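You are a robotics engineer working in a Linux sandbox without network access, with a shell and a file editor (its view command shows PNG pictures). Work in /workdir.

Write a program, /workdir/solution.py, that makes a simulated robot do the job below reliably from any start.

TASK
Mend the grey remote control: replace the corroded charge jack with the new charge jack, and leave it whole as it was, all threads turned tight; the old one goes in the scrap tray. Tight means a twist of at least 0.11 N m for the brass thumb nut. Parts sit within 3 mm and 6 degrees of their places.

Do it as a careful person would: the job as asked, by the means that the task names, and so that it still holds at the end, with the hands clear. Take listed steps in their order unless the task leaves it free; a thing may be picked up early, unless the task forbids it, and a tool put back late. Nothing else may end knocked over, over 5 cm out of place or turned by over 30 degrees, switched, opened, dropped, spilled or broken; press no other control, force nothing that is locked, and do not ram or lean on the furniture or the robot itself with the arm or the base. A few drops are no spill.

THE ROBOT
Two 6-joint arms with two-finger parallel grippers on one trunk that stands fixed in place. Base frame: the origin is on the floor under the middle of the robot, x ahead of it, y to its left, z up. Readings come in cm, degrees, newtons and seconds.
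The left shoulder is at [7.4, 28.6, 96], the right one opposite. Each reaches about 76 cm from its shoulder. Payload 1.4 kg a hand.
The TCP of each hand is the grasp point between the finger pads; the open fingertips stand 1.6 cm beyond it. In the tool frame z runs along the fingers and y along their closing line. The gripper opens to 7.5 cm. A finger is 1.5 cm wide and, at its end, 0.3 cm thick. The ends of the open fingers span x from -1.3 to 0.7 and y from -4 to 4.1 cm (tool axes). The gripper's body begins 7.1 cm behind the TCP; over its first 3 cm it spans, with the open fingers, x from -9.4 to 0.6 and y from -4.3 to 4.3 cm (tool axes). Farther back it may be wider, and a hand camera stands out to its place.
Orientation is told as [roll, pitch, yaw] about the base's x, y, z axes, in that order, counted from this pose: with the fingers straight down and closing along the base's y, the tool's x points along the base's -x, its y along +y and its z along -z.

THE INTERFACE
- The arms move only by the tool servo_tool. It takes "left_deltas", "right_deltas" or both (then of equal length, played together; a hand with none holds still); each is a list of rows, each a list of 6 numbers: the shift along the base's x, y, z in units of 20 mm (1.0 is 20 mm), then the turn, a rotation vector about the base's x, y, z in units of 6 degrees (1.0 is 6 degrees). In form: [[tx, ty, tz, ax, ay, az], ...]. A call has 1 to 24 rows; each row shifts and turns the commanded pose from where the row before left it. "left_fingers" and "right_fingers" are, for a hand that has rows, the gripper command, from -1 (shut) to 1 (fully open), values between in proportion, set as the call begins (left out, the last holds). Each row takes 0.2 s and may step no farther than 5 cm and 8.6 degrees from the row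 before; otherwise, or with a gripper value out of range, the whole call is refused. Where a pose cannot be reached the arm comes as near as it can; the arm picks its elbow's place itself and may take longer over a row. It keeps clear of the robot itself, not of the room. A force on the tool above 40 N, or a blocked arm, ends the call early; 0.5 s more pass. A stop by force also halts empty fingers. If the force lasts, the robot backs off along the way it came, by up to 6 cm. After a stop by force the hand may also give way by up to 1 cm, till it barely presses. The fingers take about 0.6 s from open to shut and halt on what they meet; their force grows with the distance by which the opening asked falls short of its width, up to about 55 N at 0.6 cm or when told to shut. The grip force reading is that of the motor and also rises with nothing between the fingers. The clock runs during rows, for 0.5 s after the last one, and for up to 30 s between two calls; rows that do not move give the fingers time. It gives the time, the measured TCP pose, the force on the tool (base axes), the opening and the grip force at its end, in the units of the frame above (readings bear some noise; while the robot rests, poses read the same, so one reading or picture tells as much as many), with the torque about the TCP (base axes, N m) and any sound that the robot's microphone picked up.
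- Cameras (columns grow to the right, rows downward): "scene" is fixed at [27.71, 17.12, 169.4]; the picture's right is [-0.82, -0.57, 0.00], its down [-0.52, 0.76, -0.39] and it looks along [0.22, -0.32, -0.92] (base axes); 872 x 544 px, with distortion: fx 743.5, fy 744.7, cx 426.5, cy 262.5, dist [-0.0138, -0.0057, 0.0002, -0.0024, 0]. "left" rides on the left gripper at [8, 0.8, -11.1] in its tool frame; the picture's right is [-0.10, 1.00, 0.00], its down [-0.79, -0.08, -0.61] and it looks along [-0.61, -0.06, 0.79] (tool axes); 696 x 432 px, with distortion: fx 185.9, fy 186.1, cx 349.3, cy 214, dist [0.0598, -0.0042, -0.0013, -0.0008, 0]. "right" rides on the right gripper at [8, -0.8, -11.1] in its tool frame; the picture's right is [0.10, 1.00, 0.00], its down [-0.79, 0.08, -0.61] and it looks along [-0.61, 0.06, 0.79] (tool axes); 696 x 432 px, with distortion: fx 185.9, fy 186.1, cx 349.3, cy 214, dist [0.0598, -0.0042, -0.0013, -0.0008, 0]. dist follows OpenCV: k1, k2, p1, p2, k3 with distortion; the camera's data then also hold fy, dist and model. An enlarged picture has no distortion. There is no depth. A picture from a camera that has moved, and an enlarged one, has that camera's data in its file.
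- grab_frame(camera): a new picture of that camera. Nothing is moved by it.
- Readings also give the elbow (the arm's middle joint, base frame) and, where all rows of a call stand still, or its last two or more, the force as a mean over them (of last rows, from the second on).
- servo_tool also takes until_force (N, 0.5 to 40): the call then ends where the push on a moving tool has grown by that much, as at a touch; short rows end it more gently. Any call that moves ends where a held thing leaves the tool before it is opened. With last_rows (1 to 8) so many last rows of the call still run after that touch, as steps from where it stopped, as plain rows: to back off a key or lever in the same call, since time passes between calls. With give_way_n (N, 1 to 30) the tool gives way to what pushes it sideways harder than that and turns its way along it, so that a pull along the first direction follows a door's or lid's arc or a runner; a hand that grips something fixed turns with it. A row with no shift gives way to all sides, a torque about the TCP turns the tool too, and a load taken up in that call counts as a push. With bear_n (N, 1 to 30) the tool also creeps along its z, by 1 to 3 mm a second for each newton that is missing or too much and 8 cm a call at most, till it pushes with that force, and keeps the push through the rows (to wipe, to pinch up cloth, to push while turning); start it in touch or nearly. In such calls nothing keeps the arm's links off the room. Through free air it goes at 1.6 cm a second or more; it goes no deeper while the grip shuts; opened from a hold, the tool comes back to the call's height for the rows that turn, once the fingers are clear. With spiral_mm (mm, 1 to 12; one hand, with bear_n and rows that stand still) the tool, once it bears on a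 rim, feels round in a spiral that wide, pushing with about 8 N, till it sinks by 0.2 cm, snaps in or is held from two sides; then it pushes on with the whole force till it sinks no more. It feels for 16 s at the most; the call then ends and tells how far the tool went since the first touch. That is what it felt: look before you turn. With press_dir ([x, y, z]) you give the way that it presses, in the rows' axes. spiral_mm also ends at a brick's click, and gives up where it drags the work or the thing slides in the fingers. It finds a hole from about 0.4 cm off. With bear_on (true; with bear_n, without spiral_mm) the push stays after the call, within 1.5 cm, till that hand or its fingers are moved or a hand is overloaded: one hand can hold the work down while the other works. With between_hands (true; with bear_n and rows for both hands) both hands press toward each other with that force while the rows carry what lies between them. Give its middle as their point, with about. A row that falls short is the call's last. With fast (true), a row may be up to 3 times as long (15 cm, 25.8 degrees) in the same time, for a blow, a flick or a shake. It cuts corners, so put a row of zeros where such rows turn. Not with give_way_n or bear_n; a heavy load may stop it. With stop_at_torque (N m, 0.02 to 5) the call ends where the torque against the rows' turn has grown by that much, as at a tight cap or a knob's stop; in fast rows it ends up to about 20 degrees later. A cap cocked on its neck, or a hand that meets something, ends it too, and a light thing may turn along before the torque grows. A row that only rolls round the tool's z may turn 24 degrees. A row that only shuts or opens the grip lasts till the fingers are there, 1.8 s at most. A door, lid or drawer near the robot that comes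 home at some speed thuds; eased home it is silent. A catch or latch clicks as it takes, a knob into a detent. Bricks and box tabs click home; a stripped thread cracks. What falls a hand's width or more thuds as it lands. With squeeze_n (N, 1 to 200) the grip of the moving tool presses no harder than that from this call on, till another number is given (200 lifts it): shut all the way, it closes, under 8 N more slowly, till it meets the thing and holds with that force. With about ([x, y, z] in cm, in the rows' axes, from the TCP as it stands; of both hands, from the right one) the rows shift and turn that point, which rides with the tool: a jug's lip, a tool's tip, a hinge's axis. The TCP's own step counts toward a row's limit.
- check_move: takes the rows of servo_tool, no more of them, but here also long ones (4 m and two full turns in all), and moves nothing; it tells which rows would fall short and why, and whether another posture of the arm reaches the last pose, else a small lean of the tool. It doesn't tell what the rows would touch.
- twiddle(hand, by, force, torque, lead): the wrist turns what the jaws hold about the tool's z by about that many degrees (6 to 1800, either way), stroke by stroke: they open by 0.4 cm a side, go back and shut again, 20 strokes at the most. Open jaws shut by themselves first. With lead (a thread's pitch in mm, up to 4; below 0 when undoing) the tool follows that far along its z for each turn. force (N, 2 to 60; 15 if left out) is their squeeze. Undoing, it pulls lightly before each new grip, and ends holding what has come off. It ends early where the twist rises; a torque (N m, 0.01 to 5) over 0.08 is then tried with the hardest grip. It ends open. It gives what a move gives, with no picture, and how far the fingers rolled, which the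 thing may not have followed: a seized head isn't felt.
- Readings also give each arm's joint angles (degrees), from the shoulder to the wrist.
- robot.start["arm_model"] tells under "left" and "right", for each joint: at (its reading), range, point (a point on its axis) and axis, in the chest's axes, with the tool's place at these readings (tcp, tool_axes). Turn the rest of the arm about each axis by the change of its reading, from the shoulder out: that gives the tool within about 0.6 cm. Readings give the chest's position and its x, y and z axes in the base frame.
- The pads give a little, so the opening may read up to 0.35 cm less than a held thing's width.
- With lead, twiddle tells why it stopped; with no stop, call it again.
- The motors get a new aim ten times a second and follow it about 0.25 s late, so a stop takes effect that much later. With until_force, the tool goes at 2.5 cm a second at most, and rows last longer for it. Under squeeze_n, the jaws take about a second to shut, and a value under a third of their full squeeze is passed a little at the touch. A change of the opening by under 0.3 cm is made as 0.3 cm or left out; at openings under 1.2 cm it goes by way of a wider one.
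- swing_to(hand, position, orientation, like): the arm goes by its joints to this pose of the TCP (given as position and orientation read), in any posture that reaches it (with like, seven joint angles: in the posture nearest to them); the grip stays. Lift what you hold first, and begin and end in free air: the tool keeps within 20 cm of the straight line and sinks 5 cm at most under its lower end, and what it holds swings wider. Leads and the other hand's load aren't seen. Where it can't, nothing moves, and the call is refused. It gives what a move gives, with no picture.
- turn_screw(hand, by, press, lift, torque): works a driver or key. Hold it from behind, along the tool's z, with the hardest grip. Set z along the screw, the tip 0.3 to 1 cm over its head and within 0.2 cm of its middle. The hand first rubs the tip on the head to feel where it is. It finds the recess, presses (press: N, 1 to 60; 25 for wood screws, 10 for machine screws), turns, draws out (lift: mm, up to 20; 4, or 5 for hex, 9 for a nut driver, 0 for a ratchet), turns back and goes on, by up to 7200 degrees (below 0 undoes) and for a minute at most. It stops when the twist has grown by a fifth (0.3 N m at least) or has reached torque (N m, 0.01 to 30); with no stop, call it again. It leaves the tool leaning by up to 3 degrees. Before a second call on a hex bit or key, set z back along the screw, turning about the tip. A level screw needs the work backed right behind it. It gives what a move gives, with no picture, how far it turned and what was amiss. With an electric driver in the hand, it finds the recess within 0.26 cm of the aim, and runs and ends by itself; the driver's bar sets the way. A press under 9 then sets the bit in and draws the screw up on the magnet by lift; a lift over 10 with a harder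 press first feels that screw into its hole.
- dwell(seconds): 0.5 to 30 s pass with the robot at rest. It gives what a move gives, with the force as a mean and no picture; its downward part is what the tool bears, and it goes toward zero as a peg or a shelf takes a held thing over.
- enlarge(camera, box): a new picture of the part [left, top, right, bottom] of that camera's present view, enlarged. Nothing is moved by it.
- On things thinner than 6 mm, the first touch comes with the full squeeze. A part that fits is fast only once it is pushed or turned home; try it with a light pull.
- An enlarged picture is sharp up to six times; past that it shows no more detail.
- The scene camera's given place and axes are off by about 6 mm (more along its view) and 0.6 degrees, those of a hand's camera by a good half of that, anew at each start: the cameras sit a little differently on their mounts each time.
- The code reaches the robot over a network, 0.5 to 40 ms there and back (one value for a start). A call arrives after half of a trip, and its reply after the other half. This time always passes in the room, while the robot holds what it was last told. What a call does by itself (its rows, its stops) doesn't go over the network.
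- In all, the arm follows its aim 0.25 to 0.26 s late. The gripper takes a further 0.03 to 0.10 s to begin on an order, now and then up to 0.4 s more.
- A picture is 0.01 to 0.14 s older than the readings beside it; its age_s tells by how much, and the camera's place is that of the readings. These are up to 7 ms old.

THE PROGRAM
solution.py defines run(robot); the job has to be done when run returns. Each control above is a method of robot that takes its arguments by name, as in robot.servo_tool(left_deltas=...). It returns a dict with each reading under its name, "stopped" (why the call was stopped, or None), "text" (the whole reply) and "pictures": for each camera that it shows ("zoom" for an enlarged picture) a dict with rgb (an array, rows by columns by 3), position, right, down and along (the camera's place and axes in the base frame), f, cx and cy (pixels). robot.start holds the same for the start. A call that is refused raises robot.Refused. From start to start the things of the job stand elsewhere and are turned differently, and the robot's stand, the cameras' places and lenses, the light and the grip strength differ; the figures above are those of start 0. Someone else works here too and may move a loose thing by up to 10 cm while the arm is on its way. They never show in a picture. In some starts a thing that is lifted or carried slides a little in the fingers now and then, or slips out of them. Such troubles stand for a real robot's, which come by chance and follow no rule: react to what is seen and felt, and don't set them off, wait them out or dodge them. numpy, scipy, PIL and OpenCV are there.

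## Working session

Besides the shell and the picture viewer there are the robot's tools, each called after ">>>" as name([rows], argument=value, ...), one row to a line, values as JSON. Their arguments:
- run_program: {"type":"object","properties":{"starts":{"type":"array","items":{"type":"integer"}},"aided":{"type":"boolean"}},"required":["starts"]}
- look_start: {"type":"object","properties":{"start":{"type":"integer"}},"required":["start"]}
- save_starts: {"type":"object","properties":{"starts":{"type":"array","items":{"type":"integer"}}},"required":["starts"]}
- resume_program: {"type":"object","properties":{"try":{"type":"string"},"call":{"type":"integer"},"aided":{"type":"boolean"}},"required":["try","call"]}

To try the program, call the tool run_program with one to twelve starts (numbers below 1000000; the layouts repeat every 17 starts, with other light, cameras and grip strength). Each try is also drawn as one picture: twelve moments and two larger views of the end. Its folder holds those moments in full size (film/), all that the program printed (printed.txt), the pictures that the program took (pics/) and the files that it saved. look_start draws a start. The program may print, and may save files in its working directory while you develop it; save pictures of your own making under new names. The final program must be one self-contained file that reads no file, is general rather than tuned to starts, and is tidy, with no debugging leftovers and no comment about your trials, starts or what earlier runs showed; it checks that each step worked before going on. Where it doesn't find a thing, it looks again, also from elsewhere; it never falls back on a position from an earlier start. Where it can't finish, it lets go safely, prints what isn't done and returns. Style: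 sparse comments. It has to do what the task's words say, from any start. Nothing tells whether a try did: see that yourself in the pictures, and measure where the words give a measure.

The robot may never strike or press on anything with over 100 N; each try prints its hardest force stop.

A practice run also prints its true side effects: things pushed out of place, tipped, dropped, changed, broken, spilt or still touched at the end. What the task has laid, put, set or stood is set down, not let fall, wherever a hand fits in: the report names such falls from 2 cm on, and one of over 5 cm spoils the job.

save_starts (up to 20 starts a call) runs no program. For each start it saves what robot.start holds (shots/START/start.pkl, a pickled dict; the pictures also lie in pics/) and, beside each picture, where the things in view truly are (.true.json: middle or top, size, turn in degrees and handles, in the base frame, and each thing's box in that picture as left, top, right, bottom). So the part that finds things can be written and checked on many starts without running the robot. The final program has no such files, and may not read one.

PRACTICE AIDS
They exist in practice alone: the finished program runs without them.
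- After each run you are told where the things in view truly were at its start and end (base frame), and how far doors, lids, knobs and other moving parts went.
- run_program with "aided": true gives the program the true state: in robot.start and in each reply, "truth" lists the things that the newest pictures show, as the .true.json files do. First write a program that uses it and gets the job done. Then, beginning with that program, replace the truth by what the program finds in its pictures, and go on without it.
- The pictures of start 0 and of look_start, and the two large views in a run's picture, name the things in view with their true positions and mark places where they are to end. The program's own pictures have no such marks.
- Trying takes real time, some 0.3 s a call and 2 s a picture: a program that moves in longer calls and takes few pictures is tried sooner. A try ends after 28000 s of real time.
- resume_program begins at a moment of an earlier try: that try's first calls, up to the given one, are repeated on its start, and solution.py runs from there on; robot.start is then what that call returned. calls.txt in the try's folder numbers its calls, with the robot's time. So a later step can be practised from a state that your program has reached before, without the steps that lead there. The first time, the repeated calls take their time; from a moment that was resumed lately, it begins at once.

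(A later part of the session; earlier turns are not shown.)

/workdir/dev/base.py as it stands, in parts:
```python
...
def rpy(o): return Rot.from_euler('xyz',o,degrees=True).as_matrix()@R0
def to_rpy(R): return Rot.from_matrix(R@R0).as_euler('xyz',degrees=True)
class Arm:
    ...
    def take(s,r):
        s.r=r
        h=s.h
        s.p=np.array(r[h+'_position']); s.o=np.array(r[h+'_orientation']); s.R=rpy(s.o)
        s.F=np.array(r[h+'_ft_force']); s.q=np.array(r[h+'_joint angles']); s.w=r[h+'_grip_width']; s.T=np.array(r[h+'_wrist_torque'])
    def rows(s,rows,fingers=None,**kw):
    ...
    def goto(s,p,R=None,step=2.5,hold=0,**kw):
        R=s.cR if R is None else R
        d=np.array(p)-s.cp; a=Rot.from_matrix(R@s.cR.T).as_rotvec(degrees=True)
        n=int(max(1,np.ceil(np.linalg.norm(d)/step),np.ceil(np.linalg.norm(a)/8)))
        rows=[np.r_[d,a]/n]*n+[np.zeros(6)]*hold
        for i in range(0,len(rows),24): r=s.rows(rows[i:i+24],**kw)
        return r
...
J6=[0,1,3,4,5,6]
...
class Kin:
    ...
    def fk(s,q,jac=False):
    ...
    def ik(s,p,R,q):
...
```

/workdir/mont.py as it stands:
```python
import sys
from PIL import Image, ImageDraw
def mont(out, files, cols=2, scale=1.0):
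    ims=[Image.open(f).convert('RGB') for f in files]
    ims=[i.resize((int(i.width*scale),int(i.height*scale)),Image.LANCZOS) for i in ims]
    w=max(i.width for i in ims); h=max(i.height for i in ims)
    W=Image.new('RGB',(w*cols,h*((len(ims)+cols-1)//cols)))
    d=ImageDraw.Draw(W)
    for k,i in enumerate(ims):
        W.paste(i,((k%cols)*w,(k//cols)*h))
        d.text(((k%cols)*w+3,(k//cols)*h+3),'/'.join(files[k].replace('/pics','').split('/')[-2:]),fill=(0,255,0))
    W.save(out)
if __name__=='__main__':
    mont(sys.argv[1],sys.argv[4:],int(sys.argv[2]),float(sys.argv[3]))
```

View /workdir/pics/m.png

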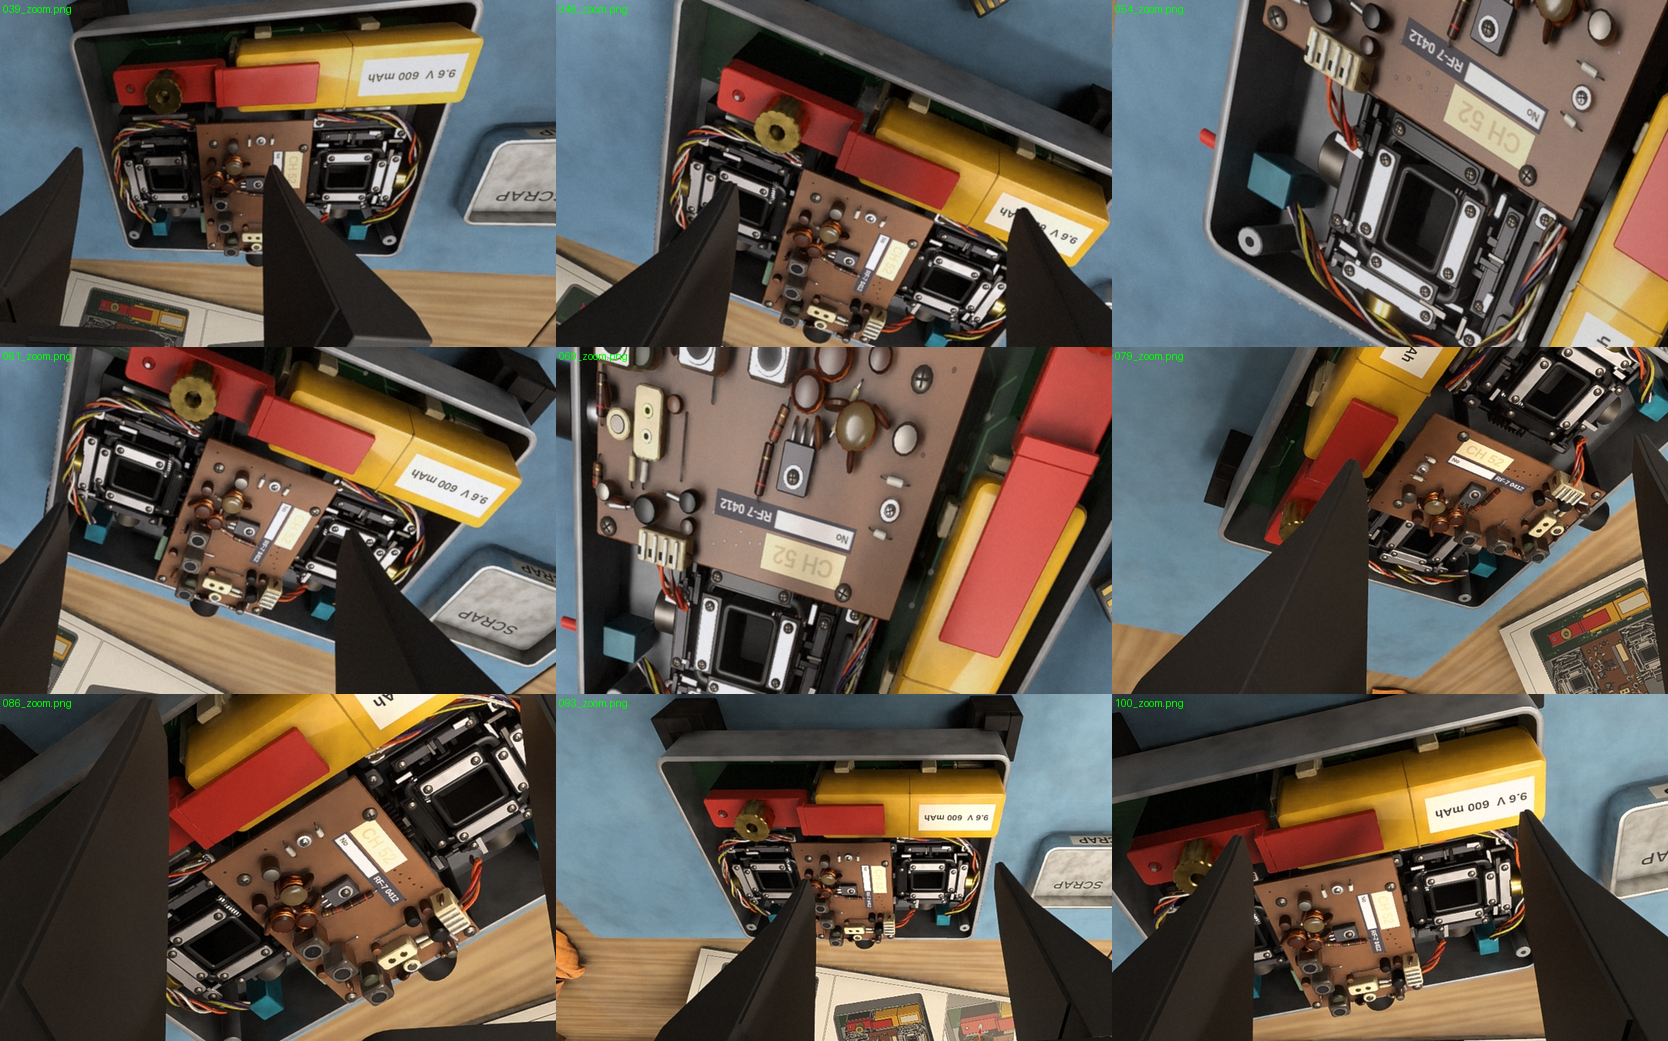

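```bash
cd /workdir; cat > dev/an2.py <<'EOF'
import sys; sys.path.insert(0,'/workdir/dev')
from base import *
D=pickle.load(open(sys.argv[1],'rb'))
for h in ('right','left'):
  for lam in (None,0.1,0.3,1,3):
    A=[];b=[];TT=[];E=[]
    for l in D['log']:
        if l['h']!=h: continue
        K=Kin(D['start']['arm_model'][l['h']])
        q=np.radians(l['q'])[J6]
        qm=K.ik(l['p'],l['R'],q); qc=K.ik(l['cp'],l['cR'],q)
        J=K.fk(qm,True)[2]; J[:3]/=100
        if lam is None: P=np.linalg.pinv(J[:3].T)
        else: P=(np.linalg.inv(J@J.T+np.diag([0,0,0,lam,lam,lam])**2)@J)[:3]
        A.append(np.c_[-P*(qc-qm),-P[:,:3]]); b.append(l['mF']); TT.append(J[3:].T@l['T']);E.append(qc-qm)
    A=np.concatenate(A);b=np.concatenate(b)
    c=np.linalg.lstsq(A,b,rcond=None)[0]; print(h,lam,c,(A@c-b).std())
  E=np.array(E);TT=np.array(TT)
  c=np.linalg.lstsq(np.c_[E,np.ones(len(E))],-TT[:,3:],rcond=None)[0]; print(c.T,(np.c_[E,np.ones(len(E))]@c+TT[:,3:]).std(0))
EOF
python3 dev/an2.py runs/005_start2/log.pkl
```

```text
right None [ 40.57  12.15 132.75   0.52   0.2  -58.32   0.01  -0.04  -0.07] 1.9780362451533133
right 0.1 [18.26 28.82  9.37  5.65 -4.95  5.38  0.02  0.04 -0.11] 1.0015357370653226
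right 0.3 [26.55 39.12 18.41 23.66 52.83  6.82  0.02  0.11 -0.1 ] 1.0623392648515493
right 1 [61.94 27.29 96.38 11.22 96.38 37.86  0.03  0.04 -0.01] 1.8007731401790346
right 3 [ 45.01  15.11 130.07   0.37  15.75   6.86   0.01  -0.04  -0.02] 1.9643219346987644
[[ 0.73  0.61  0.6   2.44 -0.33  0.48  0.  ]
 [-1.23  0.05 -0.08  0.13  3.23 -0.24  0.  ]
 [-1.35  0.25  0.16 -0.45  0.38  3.52  0.01]] [0.02 0.02 0.02]
left None [ 63.66  20.65 100.75  13.52  -8.6  262.56   0.08  -0.19   1.37] 2.2428311492111
left 0.1 [20.72 30.63 10.52 14.5  32.    3.1   0.04 -0.15  0.1 ] 1.066617907026919
left 0.3 [ 50.85  39.33  21.34   9.84 -14.79  19.3    0.1   -0.11   0.19] 1.3090585618353905
left 1 [165.    31.    60.38   6.03 -11.67 142.33   0.29  -0.09   0.82] 2.0118402820819714
left 3 [136.5   22.33  90.    15.66 -13.23 343.78   0.21  -0.23   1.4 ] 2.182764411719163
[[-0.34  0.13  0.61  3.01 -0.91 -0.01 -0.02]
 [-0.61  0.55  0.7   0.37  3.18 -0.19  0.01]
 [ 1.4  -0.02 -0.33 -0.8   0.17  2.98  0.01]] [0.01 0.02 0.01]
```

```bash
cd /workdir; cat > dev/an2.py <<'EOF'
import sys; sys.path.insert(0,'/workdir/dev')
from base import *
D=pickle.load(open(sys.argv[1],'rb'))
for h in ('right',):
    TT=[];E=[]
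    for l in D['log']:
        if l['h']!=h: continue
        K=Kin(D['start']['arm_model'][l['h']])
        q=np.radians(l['q'])[J6]
        qm=K.ik(l['p'],l['R'],q); qc=K.ik(l['cp'],l['cR'],q)
        J=K.fk(qm,True)[2]; J[:3]/=100
        TT.append(-J.T@np.r_[l['mF'],l['T']]);E.append(qc-qm)
    E=np.array(E);TT=np.array(TT)
    A=np.c_[E,np.ones(len(E))]
    c=np.linalg.lstsq(A,TT,rcond=None)[0]; print(c.T,(A@c-TT).std(0))
    print(np.c_[np.degrees(E),TT][8:42])
EOF
python3 dev/an2.py runs/005_start2/log.pkl
```

```text
[[ 30.05   3.33  -3.18  -0.2   -9.56  10.77   0.08]
 [ -2.14  -6.39  24.49  -1.5   -3.84  -1.36  -0.22]
 [ -8.56 -31.99  32.52   0.23  -6.08  -0.42  -0.32]
 [ -8.41 -32.71  20.34   0.68  -1.11  -1.78  -0.24]
 [ -9.13   0.69  -0.31   0.59   3.95  -1.16   0.01]
 [ -1.83  -3.58   0.28  -1.39   4.69  -3.85  -0.07]] [0.12 0.26 0.44 0.32 0.05 0.09]
[[ 0.38  1.45 -0.93  0.7   1.02  0.73  0.42 -0.95 -1.78 -1.42  0.06 -0.14]
 [ 0.48  1.55 -1.03  0.8   1.12  0.83  0.52 -0.86 -1.71 -1.39 -0.   -0.13]
 [-0.23  0.58 -0.06 -0.11  0.18 -0.08  0.1  -0.58 -1.07 -0.85  0.07 -0.11]
 [-0.5  -0.5   1.13 -1.11 -0.63 -0.75 -0.35  0.24  0.51  0.4   0.07  0.03]
 [-0.55 -1.04  1.16 -0.96 -1.   -1.18 -0.38  0.72  1.39  1.1  -0.03  0.1 ]
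 [-0.31 -1.41  1.31 -1.08 -0.77 -0.84 -0.26  0.74  1.46  1.17 -0.04  0.07]
 [-0.67 -1.93  1.44 -1.18 -1.28 -1.11 -0.4   0.68  1.71  1.49 -0.02  0.12]
 [-0.54 -2.45  1.31 -1.39 -1.07 -0.99 -0.46  0.6   1.75  1.6  -0.02  0.12]
 [-0.41 -2.3   1.09 -1.2  -1.1  -0.82 -0.29  0.61  1.68  1.48  0.    0.13]
 [-0.51 -2.41  1.2  -1.31 -1.2  -0.82 -0.37  0.55  1.61  1.46  0.    0.17]
 [-0.58 -1.82  0.25 -0.48 -1.18 -0.79 -0.47  0.75  1.99  1.74  0.01  0.16]
 [-0.66 -1.83  0.21 -0.46 -1.21 -0.86 -0.28  0.76  1.98  1.71 -0.09  0.2 ]
 [-0.47 -2.09  0.59 -0.8  -1.02 -0.97 -0.25  0.21  1.14  1.15 -0.01  0.11]
 [-0.27 -2.46  1.3  -1.34 -1.09 -0.96 -0.26  0.64  1.7   1.47  0.02  0.11]
 [ 0.42 -1.45  0.26 -0.25 -0.16  0.02  0.18  0.36  0.83  0.71 -0.15  0.12]
 [ 0.18 -0.41 -0.81  0.72  0.62  0.79  0.28 -0.45 -0.41 -0.14 -0.09  0.07]
 [ 0.41  0.57 -1.11  0.99  1.12  0.91  0.37 -1.09 -1.71 -1.17 -0.01 -0.06]
 [-0.46 -2.09  0.56 -0.48 -1.13  0.91  0.41  0.69  1.92  1.53 -0.07 -0.16]
 [ 0.5  -0.47  1.84 -1.56  1.46 -0.72 -0.15  0.58  0.73  0.58  0.05  0.06]
 [-0.26 -2.39  1.34 -1.04 -1.08  0.91 -0.15  0.73  1.86  1.69  0.03 -0.15]
 [-0.34 -2.46 -0.72 -0.94 -1.13 -0.94 -0.12 -0.67 -0.16  0.26 -0.   -0.1 ]
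 [ 0.42 -2.23  0.7  -0.65 -1.04 -1.09  0.2   0.71  1.92  1.62 -0.16  0.14]
 [-0.47 -1.75 -1.72  1.34  0.92  0.81 -0.25 -0.88 -0.5   0.1   0.17  0.04]
 [-0.05 -1.84  0.49 -0.71 -1.23 -0.89  0.2   0.45  1.75  1.49 -0.04 -0.2 ]
 [ 0.4   0.46  1.   -0.17  0.89 -1.03 -0.04  0.53  0.5   0.2   0.04 -0.01]
 [ 0.19  1.79 -2.14  1.8   0.92  0.97  0.46 -1.06 -2.12 -1.79  0.18 -0.28]
 [ 0.05 -2.33  0.88 -0.71  0.71  0.94 -0.3   0.52  1.83  1.65 -0.02  0.2 ]
 [ 0.32  1.33 -1.22 -0.85 -1.19 -0.8   0.39 -0.98 -2.04 -1.74 -0.07 -0.24]
 [-0.27 -2.67  1.96  0.67  0.73  0.98 -0.16  0.54  1.77  1.55  0.08 -0.08]
 [-0.35  1.29 -0.99  0.94 -0.96 -0.85 -0.31 -1.17 -2.2  -1.87  0.04 -0.22]
 [ 0.52 -1.92 -0.53  0.89  1.01  1.09  0.19 -0.7  -0.24  0.22 -0.06  0.03]
 [ 0.6   1.05  1.64 -1.43 -1.09 -0.81  0.33  0.4  -0.11 -0.41 -0.19 -0.08]
 [ 0.02 -1.73  1.09  0.5  -1.09 -0.92 -0.1   0.14  0.76  0.86 -0.04  0.06]]
```

```bash
cd /workdir; cp solution.py dev/collect1.py; cat > solution.py <<'EOF'
import sys; sys.path.insert(0,'/workdir/dev')
from base import *
def run(robot):
    a=Arm(robot,'right'); b=Arm(robot,'left')
    log=[]
    def rec(a,tag): log.append(dict(h=a.h,tag=tag,cp=a.cp,cR=a.cR,p=a.p,R=a.R,q=a.q,F=a.F,T=a.T,mF=a.r.get(a.h+'_mean force'),t=a.r['clock']))
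    b.goto([26,36,100])
    K=Kin(robot.start['arm_model']['right'])
    a.goto([36.9,-5.4,90],rpy([0,0,90]),fingers=1,hold=2); rec(a,'go')
    q0=K.ik(a.cp,a.cR,np.radians(a.q)[J6])
    t=time.time()
    for i in range(8):
        a.rows([[0.001,0,0,0,0,0]]+[np.zeros(6)]*2); rec(a,'tiny')
    for i in range(8):
        a.rows([[0.05*(-1)**i,0,0,0,0,0]]+[np.zeros(6)]*2); rec(a,'small')
    for j in range(6):
        for d in np.r_[np.arange(1,9),np.arange(7,-9,-1),np.arange(-7,1)]*[.2,.4,.3,.3,.3,.3][j]:
            a.goto(*K.fk(q0+np.radians(d)*np.eye(6)[j]),hold=2); rec(a,f'j{j}')
    print(time.time()-t,len(log))
    pickle.dump(dict(log=log,start={k:v for k,v in robot.start.items()}),open('log.pkl','wb'))
EOF
cat > dev/an1.py <<'EOF'
import sys; sys.path.insert(0,'/workdir/dev')
from base import *
D=pickle.load(open(sys.argv[1],'rb'))
f=lambda v,n=2:' '.join(f'{x:5.{n}f}' for x in v)
last=None
for l in D['log']:
    K=Kin(D['start']['arm_model'][l['h']])
    q=np.radians(l['q'])[J6]
    qm=K.ik(l['p'],l['R'],q); qc=K.ik(l['cp'],l['cR'],q)
    if last is None: last=qm
    print(l['tag'],f(np.degrees(qm-last)),'|',f(np.degrees(qc-qm)),'|',f(l['mF'],1))
EOF
```

```text
(no output)
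```

>>> run_program(starts=[2])

```text
start 2: the program ran to its end; ended at 245 s after 210 calls; force stops 0; side effects: none; picture: runs/006_start2/film.png
truly, at the start (base frame, cm): yellow battery pack middle [36.9, 3.0, 81.5], turned -90.0 degrees; red pack clamp middle [36.9, -3.3, 82.4], turned -90.0 degrees; new charge jack middle [31.3, -0.1, 75.9], turned 54.0 degrees; brass thumb nut middle [36.9, -5.4, 83.2], turned -90.0 degrees; scrap tray top [47.0, 18.3, 75.6], turned -90.0 degrees; grey remote control middle [42.9, -1.2, 79.4], turned -90.0 degrees; scrap tray middle [47.0, 18.3, 76.1], turned -90.0 degrees; repair board middle [42.5, -3.2, 76.2], turned -90.0 degrees; orange t-shirt middle [60.8, -47.6, 77.7], its own corners (two of the hem, then the upper outer ends) [[62.8, -53.1, 74.3], [59.1, -47.7, 74.1], [62.5, -38.3, 74.1], [65.7, -45.5, 74.1]], the middle of its top edge [62.5, -43.7, 79.3], 17% lying open; blue lead middle [57.6, -64.5, 74.3]
truly, at the end (base frame, cm): yellow battery pack middle [36.9, 3.0, 81.5], turned -90.0 degrees; red pack clamp middle [36.9, -3.3, 82.4], turned -90.0 degrees; new charge jack middle [31.3, -0.1, 75.9], turned 54.0 degrees; brass thumb nut middle [36.9, -5.4, 83.2], turned -90.0 degrees; scrap tray top [47.0, 18.3, 75.6], turned -90.0 degrees; grey remote control middle [42.9, -1.2, 79.4], turned -90.0 degrees; repair board middle [42.5, -3.2, 76.2], turned -90.0 degrees; scrap tray middle [47.0, 18.3, 76.1], turned -90.0 degrees; repair leaflet middle [75.2, -3.9, 87.3], turned -106.0 degrees; brown carton right bottom flap middle [50.2, 54.5, 74.4], turned to -0.0 degrees (shut 90.0, open 0.0); brown carton back bottom flap middle [49.8, 57.5, 75.1], turned to 0.0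 degrees (shut 90.0, open 0.0)
truly, parts that move: brown carton right bottom flap turns from 90 (shut) to 0 (open) degrees: -0 at the start, -0 to -0 on the way, -0 at the end; brown carton back bottom flap turns from 90 (shut) to 0 (open) degrees: 0 at the start, 0 to 0 on the way, 0 at the end
165.97671604156494 209
```

```bash
cd /workdir; python3 dev/an1.py runs/006_start2/log.pkl | grep -E 'go|tiny|small|j1|j2' | cut -c1-100
```

```text
go  0.00  0.00  0.00  0.00  0.00  0.00 |  0.09  1.53 -1.59  0.91 -0.13 -1.21 |  -4.0  -3.8  -1.1
tiny -0.00  0.04 -0.07  0.02 -0.00 -0.20 |  0.10  1.49 -1.52  0.89 -0.13 -1.01 |  -3.1  -3.2  -0.7
tiny -0.00  0.04 -0.07  0.02 -0.00 -0.20 |  0.10  1.49 -1.52  0.89 -0.13 -1.01 |  -3.1  -3.1  -1.0
tiny -0.00  0.04 -0.07  0.02 -0.00 -0.20 |  0.09  1.49 -1.53  0.89 -0.13 -1.01 |  -3.1  -3.0  -0.8
tiny -0.00  0.04 -0.07  0.02 -0.00 -0.20 |  0.09  1.49 -1.53  0.89 -0.13 -1.01 |  -3.3  -3.3  -0.8
tiny -0.00  0.04 -0.08  0.05 -0.00 -0.20 |  0.09  1.50 -1.52  0.87 -0.13 -1.01 |  -3.1  -3.2  -0.6
tiny -0.00  0.04 -0.08  0.05 -0.00 -0.20 |  0.09  1.50 -1.52  0.87 -0.13 -1.01 |  -3.0  -3.1  -0.4
tiny -0.00  0.04 -0.08  0.05 -0.00 -0.20 |  0.09  1.50 -1.52  0.87 -0.13 -1.01 |  -3.2  -3.1  -0.8
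tiny -0.00  0.04 -0.08  0.05 -0.00 -0.20 |  0.09  1.50 -1.52  0.87 -0.13 -1.01 |  -3.2  -3.3  -1.1
small -0.02  0.03 -0.07  0.04 -0.00 -0.32 |  0.06  1.60 -1.69  0.94 -0.13 -0.95 |  -3.5  -3.4  -0.9
small -0.02  0.03 -0.07  0.04 -0.00 -0.32 |  0.10  1.51 -1.54  0.88 -0.13 -0.90 |  -3.7  -3.8  -1.2
small -0.04  0.03 -0.06  0.02 -0.01 -0.44 |  0.08  1.59 -1.70  0.95 -0.13 -0.82 |  -4.3  -3.7  -1.4
small -0.01  0.05 -0.08  0.03 -0.01 -0.41 |  0.10  1.49 -1.53  0.89 -0.13 -0.81 |  -3.4  -3.3  -1.0
small -0.05  0.11 -0.23  0.11 -0.01 -0.45 |  0.09  1.51 -1.52  0.86 -0.13 -0.82 |  -4.3  -4.2  -1.3
small -0.02  0.10 -0.20  0.10 -0.01 -0.42 |  0.10  1.44 -1.41  0.82 -0.13 -0.80 |  -4.3  -3.7  -1.3
small -0.02  0.10 -0.20  0.10 -0.01 -0.42 |  0.06  1.53 -1.55  0.87 -0.13 -0.84 |  -4.5  -4.0  -1.0
small -0.02  0.10 -0.20  0.10 -0.01 -0.42 |  0.10  1.44 -1.41  0.82 -0.13 -0.80 |  -3.8  -4.2  -1.1
j1 -0.51  0.52 -0.34  0.10 -0.01 -0.82 |  0.61  1.40 -1.24  0.81 -0.13 -0.39 |  -3.8  -4.0  -1.2
j1 -0.43  0.90 -0.25  0.06  0.01 -0.83 |  0.52  1.43 -1.33  0.85 -0.14 -0.38 |  -3.9  -4.0  -0.9
j1 -0.41  1.32 -0.34  0.16  0.02 -0.81 |  0.50  1.41 -1.24  0.75 -0.15 -0.40 |  -3.9  -4.5  -0.8
j1 -0.36  1.55 -0.36  0.15  0.09 -0.76 |  0.45  1.58 -1.22  0.76 -0.22 -0.45 |  -3.4  -3.6  -0.5
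j1 -0.40  1.81 -0.42  0.16  0.03 -0.79 |  0.49  1.72 -1.17  0.75 -0.16 -0.41 |  -2.8  -3.2  -0.2
j1 -0.37  2.14 -0.25  0.09  0.04 -0.76 |  0.46  1.79 -1.34  0.82 -0.17 -0.45 |  -2.9  -3.2  -0.3
j1 -0.39  2.61 -0.40  0.19  0.05 -0.77 |  0.48  1.72 -1.19  0.72 -0.18 -0.43 |  -2.8  -3.5  -0.4
j1 -0.37  3.12 -0.44  0.28  0.06 -0.85 |  0.46  1.60 -1.15  0.63 -0.20 -0.36 |  -2.7  -3.4  -0.4
j1 -0.37  3.09 -0.38  0.26  0.06 -0.85 |  0.46  1.24 -1.20  0.65 -0.20 -0.36 |  -3.2  -3.8  -0.6
j1 -0.38  3.13 -0.48  0.31  0.06 -0.75 |  0.47  0.79 -1.11  0.60 -0.19 -0.45 |  -2.6  -3.0  -1.1
j1 -0.36  3.01 -0.58  0.32  0.12 -0.74 |  0.45  0.51 -1.00  0.59 -0.26 -0.47 |  -2.7  -3.0  -1.1
j1 -0.38  2.97 -0.54  0.25  0.05 -0.77 |  0.48  0.15 -1.05  0.66 -0.19 -0.44 |  -1.3  -1.6  -0.7
j1 -0.38  3.10 -0.99  0.58  0.05 -0.76 |  0.47 -0.37 -0.59  0.33 -0.19 -0.45 |  -2.3  -2.3  -1.6
j1 -0.38  3.05 -0.94  0.44  0.05 -0.76 |  0.47 -0.73 -0.64  0.48 -0.18 -0.44 |   0.1  -0.6  -1.1
j1 -0.39  3.03 -0.93  0.44  0.05 -0.77 |  0.48 -1.11 -0.65  0.47 -0.18 -0.43 |   0.3  -0.2  -0.7
j1 -0.41  2.94 -0.82  0.36 -0.02 -0.80 |  0.50 -1.41 -0.77  0.55 -0.11 -0.41 |   1.6   1.1  -1.3
j1 -0.39  3.02 -0.97  0.49  0.05 -0.77 |  0.48 -1.90 -0.62  0.42 -0.18 -0.43 |   0.9   0.2  -1.6
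j1 -0.43  2.89 -0.82  0.40 -0.02 -0.82 |  0.52 -2.17 -0.77  0.51 -0.11 -0.39 |   1.6   1.2  -1.9
j1 -0.44  2.75 -0.88  0.46 -0.02 -0.83 |  0.53 -2.42 -0.71  0.45 -0.11 -0.38 |   0.9   0.5  -1.8
j1 -0.43  1.98 -0.80  0.31 -0.05 -0.83 |  0.52 -2.05 -0.78  0.60 -0.09 -0.38 |   1.9   1.1  -1.5
j1 -0.35  1.79 -0.86  0.34  0.02 -0.85 |  0.45 -2.26 -0.73  0.57 -0.15 -0.35 |   1.3   0.7  -1.9
j1 -0.36  0.98 -0.78  0.23 -0.00 -0.86 |  0.45 -1.85 -0.81  0.68 -0.13 -0.35 |   2.1   1.3  -0.7
j1 -0.37  0.87 -0.85  0.34 -0.07 -0.87 |  0.46 -2.14 -0.73  0.57 -0.06 -0.34 |   1.5   1.0  -1.7
j1 -0.38  0.47 -0.82  0.27 -0.09 -0.88 |  0.47 -2.15 -0.77  0.64 -0.05 -0.33 |   1.2   0.8  -1.9
j1 -0.34  0.47 -0.81  0.27 -0.08 -0.84 |  0.43 -1.75 -0.77  0.64 -0.05 -0.37 |   1.3   0.1  -1.7
j1 -0.31  0.52 -0.82  0.31 -0.01 -0.81 |  0.40 -1.39 -0.76  0.60 -0.12 -0.40 |   0.8   0.1  -1.3
j1 -0.30  0.57 -0.90  0.34 -0.01 -0.80 |  0.39 -1.04 -0.68  0.57 -0.12 -0.41 |   0.5  -0.0  -1.5
j1 -0.31  0.55 -0.86  0.31 -0.01 -0.81 |  0.40 -0.63 -0.73  0.60 -0.12 -0.40 |  -0.2  -0.6  -0.9
j1 -0.29  0.56 -0.84  0.28 -0.01 -0.79 |  0.38 -0.23 -0.75  0.63 -0.12 -0.42 |   0.1  -0.2  -0.5
j1 -0.29  0.56 -0.82  0.26 -0.01 -0.79 |  0.38  0.17 -0.76  0.65 -0.12 -0.42 |  -1.2  -1.9  -1.1
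j1 -0.34  0.64 -0.91  0.34 -0.08 -0.84 |  0.43  0.49 -0.68  0.57 -0.05 -0.37 |  -1.0  -1.3  -0.9
j1 -0.31  0.57 -0.77  0.20 -0.01 -0.81 |  0.40  0.96 -0.81  0.71 -0.12 -0.40 |  -0.5  -1.3  -0.2
j2 -0.30  0.66 -0.91  0.38 -0.01 -0.80 |  0.39  0.86 -0.38  0.53 -0.12 -0.41 |  -1.1  -1.6  -0.5
j2 -0.27  0.58 -0.77  0.26  0.06 -0.87 |  0.36  0.95 -0.22  0.65 -0.19 -0.34 |   0.2  -0.7   0.3
j2 -0.30  0.53 -0.65  0.18  0.06 -0.90 |  0.39  0.99 -0.03  0.73 -0.19 -0.31 |   0.5   0.2   1.0
j2 -0.28  0.59 -0.63  0.25  0.06 -0.88 |  0.37  0.94  0.25  0.66 -0.20 -0.33 |   0.7   0.5   1.2
j2 -0.29  0.44  0.16  0.11  0.01 -0.89 |  0.38  1.09 -0.24  0.80 -0.14 -0.32 |   1.4   0.9   0.8
j2 -0.29  0.52  0.05  0.28  0.01 -0.89 |  0.38  1.01  0.16  0.63 -0.14 -0.32 |  -0.5  -0.8   0.8
j2 -0.30  0.53  0.03  0.29  0.01 -0.90 |  0.39  0.99  0.49  0.62 -0.14 -0.31 |   0.8   0.5   1.2
j2 -0.29  0.50  0.51  0.19  0.09 -0.89 |  0.38  1.03  0.31  0.72 -0.22 -0.32 |   1.2   0.6   1.4
j2 -0.29  0.61  0.33  0.40  0.09 -0.89 |  0.38  0.92  0.18  0.51 -0.22 -0.32 |  -0.3  -0.5   0.6
j2 -0.29  0.53  0.43  0.23  0.09 -0.89 |  0.38  1.00 -0.22  0.68 -0.22 -0.32 |   0.6   0.0   1.2
j2 -0.30  0.55  0.40  0.32  0.02 -0.90 |  0.40  0.98 -0.49  0.59 -0.15 -0.30 |  -1.6  -2.0  -0.4
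j2 -0.28  0.56  0.38  0.26  0.09 -0.89 |  0.38  0.96 -0.77  0.65 -0.22 -0.32 |  -1.0  -1.1  -0.1
j2 -0.30  0.62  0.29  0.36  0.02 -0.90 |  0.40  0.91 -0.98  0.55 -0.15 -0.31 |  -2.3  -2.6  -0.3
j2 -0.33  0.57  0.32  0.31 -0.05 -0.83 |  0.42  0.95 -1.31  0.60 -0.08 -0.38 |  -2.6  -2.4  -1.1
j2 -0.29  0.61  0.04  0.34  0.01 -0.79 |  0.38  0.92 -1.33  0.57 -0.14 -0.42 |  -3.1  -3.7  -1.3
j2 -0.26  0.62 -0.50  0.36  0.07 -0.76 |  0.35  0.90 -1.09  0.55 -0.20 -0.45 |  -3.5  -3.9  -1.3
j2 -0.31  0.68 -0.95  0.41 -0.01 -0.81 |  0.40  0.85 -0.93  0.50 -0.12 -0.40 |  -3.8  -3.8  -1.6
j2 -0.33  0.62 -0.90  0.35 -0.08 -0.83 |  0.42  0.91 -1.29  0.56 -0.05 -0.38 |  -3.2  -3.4  -1.3
j2 -0.26  0.65 -1.03  0.31  0.06 -0.76 |  0.35  0.88 -1.45  0.60 -0.19 -0.45 |  -3.0  -3.8  -1.4
j2 -0.26  0.61 -1.64  0.25  0.04 -0.75 |  0.35  0.92 -1.15  0.66 -0.17 -0.45 |  -3.0  -3.3  -1.2
j2 -0.32  0.67 -1.81  0.36 -0.10 -0.81 |  0.41  0.85 -1.28  0.55 -0.03 -0.40 |  -3.8  -3.7  -1.3
j2 -0.28  0.61 -2.05  0.31 -0.04 -0.77 |  0.38  0.91 -1.33  0.60 -0.09 -0.44 |  -3.6  -4.0  -1.5
j2 -0.26  0.67 -2.53  0.37  0.02 -0.74 |  0.35  0.86 -1.15  0.54 -0.16 -0.47 |  -2.7  -3.0  -1.4
j2 -0.27  0.69 -2.56  0.39  0.02 -0.75 |  0.36  0.84 -1.42  0.52 -0.16 -0.46 |  -2.6  -3.1  -1.0
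j2 -0.26  0.67 -2.53  0.37  0.02 -0.74 |  0.35  0.86 -1.15  0.54 -0.16 -0.47 |  -1.4  -2.0  -0.2
j2 -0.25  0.65 -2.48  0.34  0.02 -0.73 |  0.34  0.87 -0.90  0.57 -0.16 -0.48 |  -2.3  -2.3  -0.4
j2 -0.26  0.64 -2.46  0.33  0.02 -0.74 |  0.35  0.89 -0.63  0.58 -0.16 -0.47 |  -0.4  -0.3   0.4
j2 -0.28  0.66 -2.50  0.42 -0.05 -0.86 |  0.38  0.86 -0.28  0.49 -0.08 -0.35 |  -0.6  -0.7   0.1
j2 -0.29  0.68 -2.51  0.41 -0.05 -0.87 |  0.38  0.84  0.03  0.50 -0.08 -0.34 |  -0.5  -0.6   0.2
j2 -0.27  0.59 -2.36  0.28  0.02 -0.86 |  0.37  0.93  0.18  0.63 -0.15 -0.35 |   0.7   0.3   0.8
j2 -0.29  0.65 -2.44  0.37 -0.05 -0.87 |  0.39  0.87  0.55  0.54 -0.08 -0.34 |   1.1   0.7   1.3
j2 -0.31  0.56 -1.87  0.32 -0.04 -0.79 |  0.40  0.96  0.29  0.59 -0.10 -0.41 |   0.9   1.0   1.6
```

```bash
cd /workdir; python3 dev/an1.py runs/006_start2/log.pkl | awk '/^j0/{a=a" "$9} /^j3/{b=b" "$12} /^j4/{c=c" "$13} /^j5/{d=d" "$14} END{print a; print b; print c; print d}'
cat > dev/sfm.py <<'EOF'
import sys; sys.path.insert(0,'/workdir/dev')
from base import *
import cv2
from scipy.optimize import least_squares
from scipy.sparse import lil_matrix
D=pickle.load(open('runs/005_start2/log.pkl','rb')); S=D['shots']
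O=np.array([36.9,-5.4,0])
def cam(p): return Rot.from_matrix(np.array([p['right'],p['down'],p['along']]).T).as_matrix(), p['position']-O
def Kmat(p): return np.array([[p['f'],0,p['cx']],[0,p['f'],p['cy']],[0,0,1]])
sift=cv2.SIFT_create(contrastThreshold=0.02)
F=[]
G=np.array([[0,-1/35,20],[-1/35,0,18],[0,0,1]])
for s in S:
    p=s['pic']; C,t=cam(p)
    H=Kmat(p)@C.T@np.c_[[1,0,0],[0,1,0],np.array([0,0,82])-t]@G
    g=cv2.cvtColor(p['rgb'],cv2.COLOR_RGB2GRAY)
    w=cv2.warpPerspective(g,H,(1000,1000),flags=cv2.INTER_CUBIC|cv2.WARP_INVERSE_MAP)
    k,d=sift.detectAndCompute(w,None)
    xy=np.array([a.pt for a in k]); sz=np.array([a.size for a in k]); ok=sz<25
    uv=cv2.perspectiveTransform(xy[None],H)[0]
    F.append((uv[ok],d[ok],xy[ok]))
par={}
def find(a):
    while par.setdefault(a,a)!=a: a=par[a]
    return a
bf=cv2.BFMatcher()
for i in range(len(S)):
    for j in range(i):
        m=[a for a,b in bf.knnMatch(F[i][1],F[j][1],k=2) if a.distance<0.7*b.distance and np.linalg.norm(F[i][2][a.queryIdx]-F[j][2][a.trainIdx])<200]
        if len(m)<25: continue
        n=lambda k,idx:(F[k][0][idx]-[S[k]['pic']['cx'],S[k]['pic']['cy']])/S[k]['pic']['f']
        E,inl=cv2.findEssentialMat(n(i,[a.queryIdx for a in m]),n(j,[a.trainIdx for a in m]),np.eye(3),cv2.RANSAC,0.999,0.002)
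        for a,o in zip(m,inl.ravel()):
            if o: par[find((i,a.queryIdx))]=find((j,a.trainIdx))
tr={}
for a in list(par): tr.setdefault(find(a),[]).append(a)
tr=[t for t in tr.values() if len(t)>=3 and len({a[0] for a in t})==len(t)]
print(len(tr))
ci=np.array([a[0] for t in tr for a in t]); pi=np.array([k for k,t in enumerate(tr) for a in t]); uv=np.array([F[a[0]][0][a[1]] for t in tr for a in t])
X=np.array([[*np.mean([(G@[*F[a[0]][2][a[1]],1])[:2] for a in t],0),82] for t in tr])
Cs=np.array([cam(s['pic'])[0] for s in S]); ts=np.array([cam(s['pic'])[1] for s in S]); C0=Cs.copy(); t0=ts.copy()
f=np.array([s['pic']['f'] for s in S]); c=np.array([[s['pic']['cx'],s['pic']['cy']] for s in S])
import scipy.sparse as sp, scipy.sparse.linalg as spl
def skew(v):
    z=np.zeros(len(v)); return np.array([[z,-v[:,2],v[:,1]],[v[:,2],z,-v[:,0]],[-v[:,1],v[:,0],z]]).transpose(2,0,1)
n=len(S)
for it,sc in enumerate([30]*4+[10]*4+[3]*4+[1]*6+[.5]*12):
    d=X[pi]-ts[ci]; v=np.einsum('nji,nj->ni',Cs[ci],d)
    r=f[ci,None]*v[:,:2]/v[:,2:]+c[ci]-uv
    P=np.zeros((len(v),2,3)); P[:,0,0]=P[:,1,1]=1; P[:,:,2]=-v[:,:2]/v[:,2:]; P*=(f[ci]/v[:,2])[:,None,None]
    JX=P@Cs[ci].transpose(0,2,1); Jc=np.concatenate([-JX,JX@skew(d)],2)
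    w=1/np.sqrt(1+(r**2).sum(1)/sc**2)/0.5
    rows=np.repeat(np.arange(2*len(v)),9); cols=np.repeat(np.c_[6*ci[:,None]+np.arange(6),6*n+3*pi[:,None]+np.arange(3)],2,0).ravel()
    J=sp.csr_matrix(((np.concatenate([Jc,JX],2)*w[:,None,None]).ravel(),(rows,cols)),shape=(2*len(v),6*n+3*len(X)))
    pw=np.r_[np.tile([1,1,1,100,100,100],n),np.full(3*len(X),0.1)]
    pr=np.r_[np.c_[ts-t0,Rot.from_matrix(Cs@C0.transpose(0,2,1)).as_rotvec()].ravel(),np.zeros(3*len(X))]
    dx=spl.spsolve((J.T@J+sp.diags(pw)).tocsc(),-J.T@(r*w[:,None]).ravel()-pw*pr)
    dc=dx[:6*n].reshape(n,6); ts=ts+dc[:,:3]; Cs=Rot.from_rotvec(dc[:,3:]).as_matrix()@Cs; X=X+dx[6*n:].reshape(-1,3)
e=np.linalg.norm(r,axis=1); print(np.median(e),(e<1).mean())
for i in range(n): print(S[i]['h'],((ci==i)&(e<1)).sum(),ts[i]-t0[i],Rot.from_matrix(Cs[i]@C0[i].T).as_rotvec(degrees=True),to_rpy(S[i]['R']))
print(np.histogram(X[:,2],np.arange(78,85,.2)))
pickle.dump(dict(Cs=Cs,ts=ts,X=X,cnt=np.bincount(pi,e<1)),open('dev/sfm.pkl','wb'))
EOF
python3 dev/sfm.py
```

```text
 0.28 0.46 0.43 0.44 0.54 0.40 0.38 0.49 0.31 0.15 -0.04 -0.15 -0.12 -0.32 -0.39 -0.46 -0.45 -0.51 -0.33 -0.43 -0.49 -0.33 -0.47 -0.41 -0.20 -0.06 0.13 0.17 0.25 0.45 0.57 0.68
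 0.83 0.95 1.24 1.42 1.22 1.13 1.27 0.94 0.67 0.42 0.12 -0.27 -0.41 -0.68 -0.84 -0.73 -1.03 -1.29 -0.85 -0.98 -0.93 -0.67 -0.99 -0.81 -0.50 -0.19 0.03 0.31 0.52 0.83 1.24 1.35
 0.14 0.37 0.67 0.97 1.20 1.21 1.09 0.96 0.66 0.43 0.20 -0.10 -0.41 -0.63 -0.86 -1.16 -1.11 -1.12 -1.14 -0.95 -1.04 -1.06 -1.07 -1.09 -0.79 -0.49 -0.26 0.04 0.20 0.50 0.80 1.03
 -0.12 0.17 0.46 0.75 0.97 0.76 1.06 1.07 0.68 0.46 0.16 -0.04 -0.34 -0.64 -0.53 -0.83 -0.85 -1.15 -0.66 -0.96 -0.85 -1.05 -0.95 -0.95 -0.65 -0.36 -0.06 0.24 0.45 0.74 1.04 0.74
1687
0.21857165689688438 0.9124163397184398
right 315 [-0.39  0.06  0.  ] [ 0.27 -0.78  1.81] [  4.1   4.9 -16.6]
right 235 [-0.15  0.33  0.07] [ 0.48 -0.07  1.22] [-8.2  0.1 94.7]
right 396 [-0.28  0.12 -0.04] [ 0.57 -0.33  1.87] [ -9.8   0.7 -14.9]
right 343 [-0.21  0.2  -0.08] [ 0.15 -0.4   1.69] [ 0.  -2.1 22.9]
right 191 [-0.09  0.41  0.13] [ 0.66 -0.54  1.32] [ 6.7 -5.3 90.8]
right 349 [-0.13  0.34  0.09] [0.9  0.01 1.82] [-9.4 -2.3 12.4]
right 372 [-0.13  0.19  0.08] [ 0.1  -0.79  1.46] [ 6.9 -4.   6.1]
right 335 [-0.02  0.47  0.25] [ 0.66 -0.12  1.2 ] [ -8.2  -0.5 104.5]
right 196 [-0.11  0.65  0.23] [0.83 0.06 1.58] [ -7.5   4.  110. ]
right 290 [-0.12  0.39  0.03] [0.32 0.08 1.63] [-7.8  2.7 63.9]
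right 210 [-0.11  0.36  0.27] [ 0.41 -0.43  1.16] [-9.  -4.6 92.3]
right 465 [-0.09  0.35  0.18] [ 0.59 -0.05  1.75] [-7.  -6.3 11.7]
right 261 [-0.14  0.35  0.06] [ 0.38 -0.94  1.51] [  5.7 -10.   59.8]
right 318 [-0.07  0.02  0.09] [ 0.34 -0.03  1.42] [ -3.6  -8.8 -17.9]
right 196 [-0.01  0.35  0.26] [ 0.33 -0.48  1.07] [-10.4  -5.4  95.3]
right 147 [-0.19  0.54 -0.06] [ 0.92 -0.76  1.65] [ 7.2 -1.7 95.7]
left 294 [ 0.35 -0.61  0.16] [-0.52 -0.12 -2.16] [ -3.3  -6.3 -61. ]
left 283 [ 0.21 -0.54  0.27] [-0.59  0.05 -2.15] [  4.3  -9.6 -48.8]
left 297 [-0.1  -0.35  0.08] [-0.31 -0.57 -2.13] [-8.8  1.7  8.7]
left 182 [ 0.22 -0.63 -0.02] [-0.88  0.47 -1.63] [ -0.8   5.2 -88.1]
left 337 [ 0.02 -0.39  0.07] [-0.81  0.25 -2.16] [  9.7   4.3 -25.3]
left 276 [ 0.39 -0.67 -0.1 ] [-0.89 -0.05 -1.63] [ -3.8   4.2 -86.7]
left 264 [ 0.09 -0.42 -0.02] [-0.62 -0.31 -2.08] [ -8.8   0.5 -36.1]
left 440 [-0.05 -0.31  0.28] [-0.4   0.07 -2.06] [-1.2 -8.5  6.2]
left 166 [ 0.24 -0.65  0.12] [-0.72  0.26 -1.58] [   5.7    1.9 -104.5]
left 353 [-0.1  -0.37  0.09] [-0.88  0.08 -2.15] [ 7.1 -0.8 -6.9]
left 396 [-0.09 -0.29  0.19] [-0.55  0.12 -2.13] [ 4.9 -3.6 -4.6]
(array([  1,   1,   1,   1,   0,   3,   1,   2,   2,   9,  10,  41, 147, 228, 188, 122,  19,  15,   5,   4,   6,  43, 259, 150,  85,  43,  61, 137,  10,   2,   0,   4,   7,   0]), array([78. , 78.2, 78.4, 78.6, 78.8, 79. , 79.2, 79.4, 79.6, 79.8, 80. , 80.2, 80.4, 80.6, 80.8, 81. , 81.2, 81.4, 81.6, 81.8, 82. , 82.2, 82.4, 82.6, 82.8, 83. , 83.2, 83.4, 83.6, 83.8, 84. , 84.2,
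       84.4, 84.6, 84.8]))
```

```bash
cd /workdir; cat > dev/ortho.py <<'EOF'
import sys; sys.path.insert(0,'/workdir/dev')
from base import *
import cv2
def ortho(views,z,x1,y1,w,h,s,grid=True):
    # picture up = +x, left = +y ; top-left corner at (x1,y1)
    G=np.array([[0,-1/s,x1],[-1/s,0,y1],[0,0,1]]); out=[]
    for p,C,t in views:
        H=np.array([[p['f'],0,p['cx']],[0,p['f'],p['cy']],[0,0,1]])@C.T@np.c_[[1,0,0],[0,1,0],np.array([0,0,z])-t]@G
        out.append(cv2.warpPerspective(p['rgb'].astype(np.float32),H,(int(w*s),int(h*s)),flags=cv2.INTER_LINEAR|cv2.WARP_INVERSE_MAP,borderValue=(np.nan,)*3).astype(np.float16))
    import warnings; warnings.simplefilter('ignore')
    out=np.array(out)
    m=np.concatenate([np.nan_to_num(np.nanmedian(out[:,i:i+50].astype(np.float32),0)) for i in range(0,out.shape[1],50)])
    m=np.ascontiguousarray((255*(m/255)**0.75).astype(np.uint8))
    if grid:
        for x in range(int(np.ceil(x1-h)),int(x1)+1):
            for y in range(int(np.ceil(y1-w)),int(y1)+1):
                cv2.drawMarker(m,(int(round((y1-y)*s)),int(round((x1-x)*s))),(0,255,0),cv2.MARKER_CROSS,5)
            cv2.putText(m,str(x),(0,int((x1-x)*s)+4),0,0.45,(0,255,0))
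        for y in range(int(np.ceil(y1-w)),int(y1)+1): cv2.putText(m,str(y),(int((y1-y)*s)-6,12),0,0.45,(0,255,0))
    return m
if __name__=='__main__':
    D=pickle.load(open('runs/005_start2/log.pkl','rb')); S=D['shots']; M=pickle.load(open('dev/sfm.pkl','rb'))
    X=M['X'][M['cnt']>=4]; P=X[(X[:,0]>2.5)&(abs(X[:,2]-82.55)<.3)]
    w=np.ones(len(P))
    for sc in [.2,.1,.05,.03,.02,.01,.01,.01,.01]:
        A=np.c_[P[:,:2],np.ones(len(P))]; c=np.linalg.lstsq(A*w[:,None],P[:,2]*w,rcond=None)[0]; r=P[:,2]-A@c; w=1/(1+(r/sc)**2)
    print(c,(abs(r)<.02).sum())
    R=Rot.align_vectors([[0,0,1]],[[-c[0],-c[1],1]])[0].as_matrix()
    Y=X@R.T; B=Y[(X[:,0]<1)&(X[:,0]>-1)&(X[:,1]>9)&(X[:,1]<13)]; print(np.median(B,0),np.median((P@R.T)[abs(r)<.02],0))
    t=np.r_[-(R@[0,0,83])[:2],7.7-np.median(B[:,2])]
    V=[(s['pic'],R@C,R@p+t) for s,C,p in zip(S,M['Cs'],M['ts'])]
    pickle.dump(V,open('dev/views0.pkl','wb'))
    print(np.histogram((Y+t)[:,2],np.arange(4.5,8,.1)))
    cv2.imwrite('pics/o1.png',ortho(V,7.3,15,15,21,19,50)[...,::-1])
    cv2.imwrite('pics/o2.png',ortho(V,5.5,15,15,21,19,50)[...,::-1])
EOF
python3 dev/ortho.py; python3 mont.py pics/m.png 2 1 pics/o1.png pics/o2.png
```

```text
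[-0.04 -0.07 83.12] 69
[-3.7   4.54 83.91] [ 1.82  0.34 82.85]
(array([  8,  11,  17,  15,  32,  42,  28,  36,  36,  30,  22,   1,   8,   1,   1,   1,   0,   6,  10,   5,  45, 136,  46,  25,  11,  15,   0,   2,   2,   6,  14,  49,  30,  14]), array([4.5, 4.6, 4.7, 4.8, 4.9, 5. , 5.1, 5.2, 5.3, 5.4, 5.5, 5.6, 5.7, 5.8, 5.9, 6. , 6.1, 6.2, 6.3, 6.4, 6.5, 6.6, 6.7, 6.8, 6.9, 7. , 7.1, 7.2, 7.3, 7.4, 7.5, 7.6, 7.7, 7.8, 7.9]))
```

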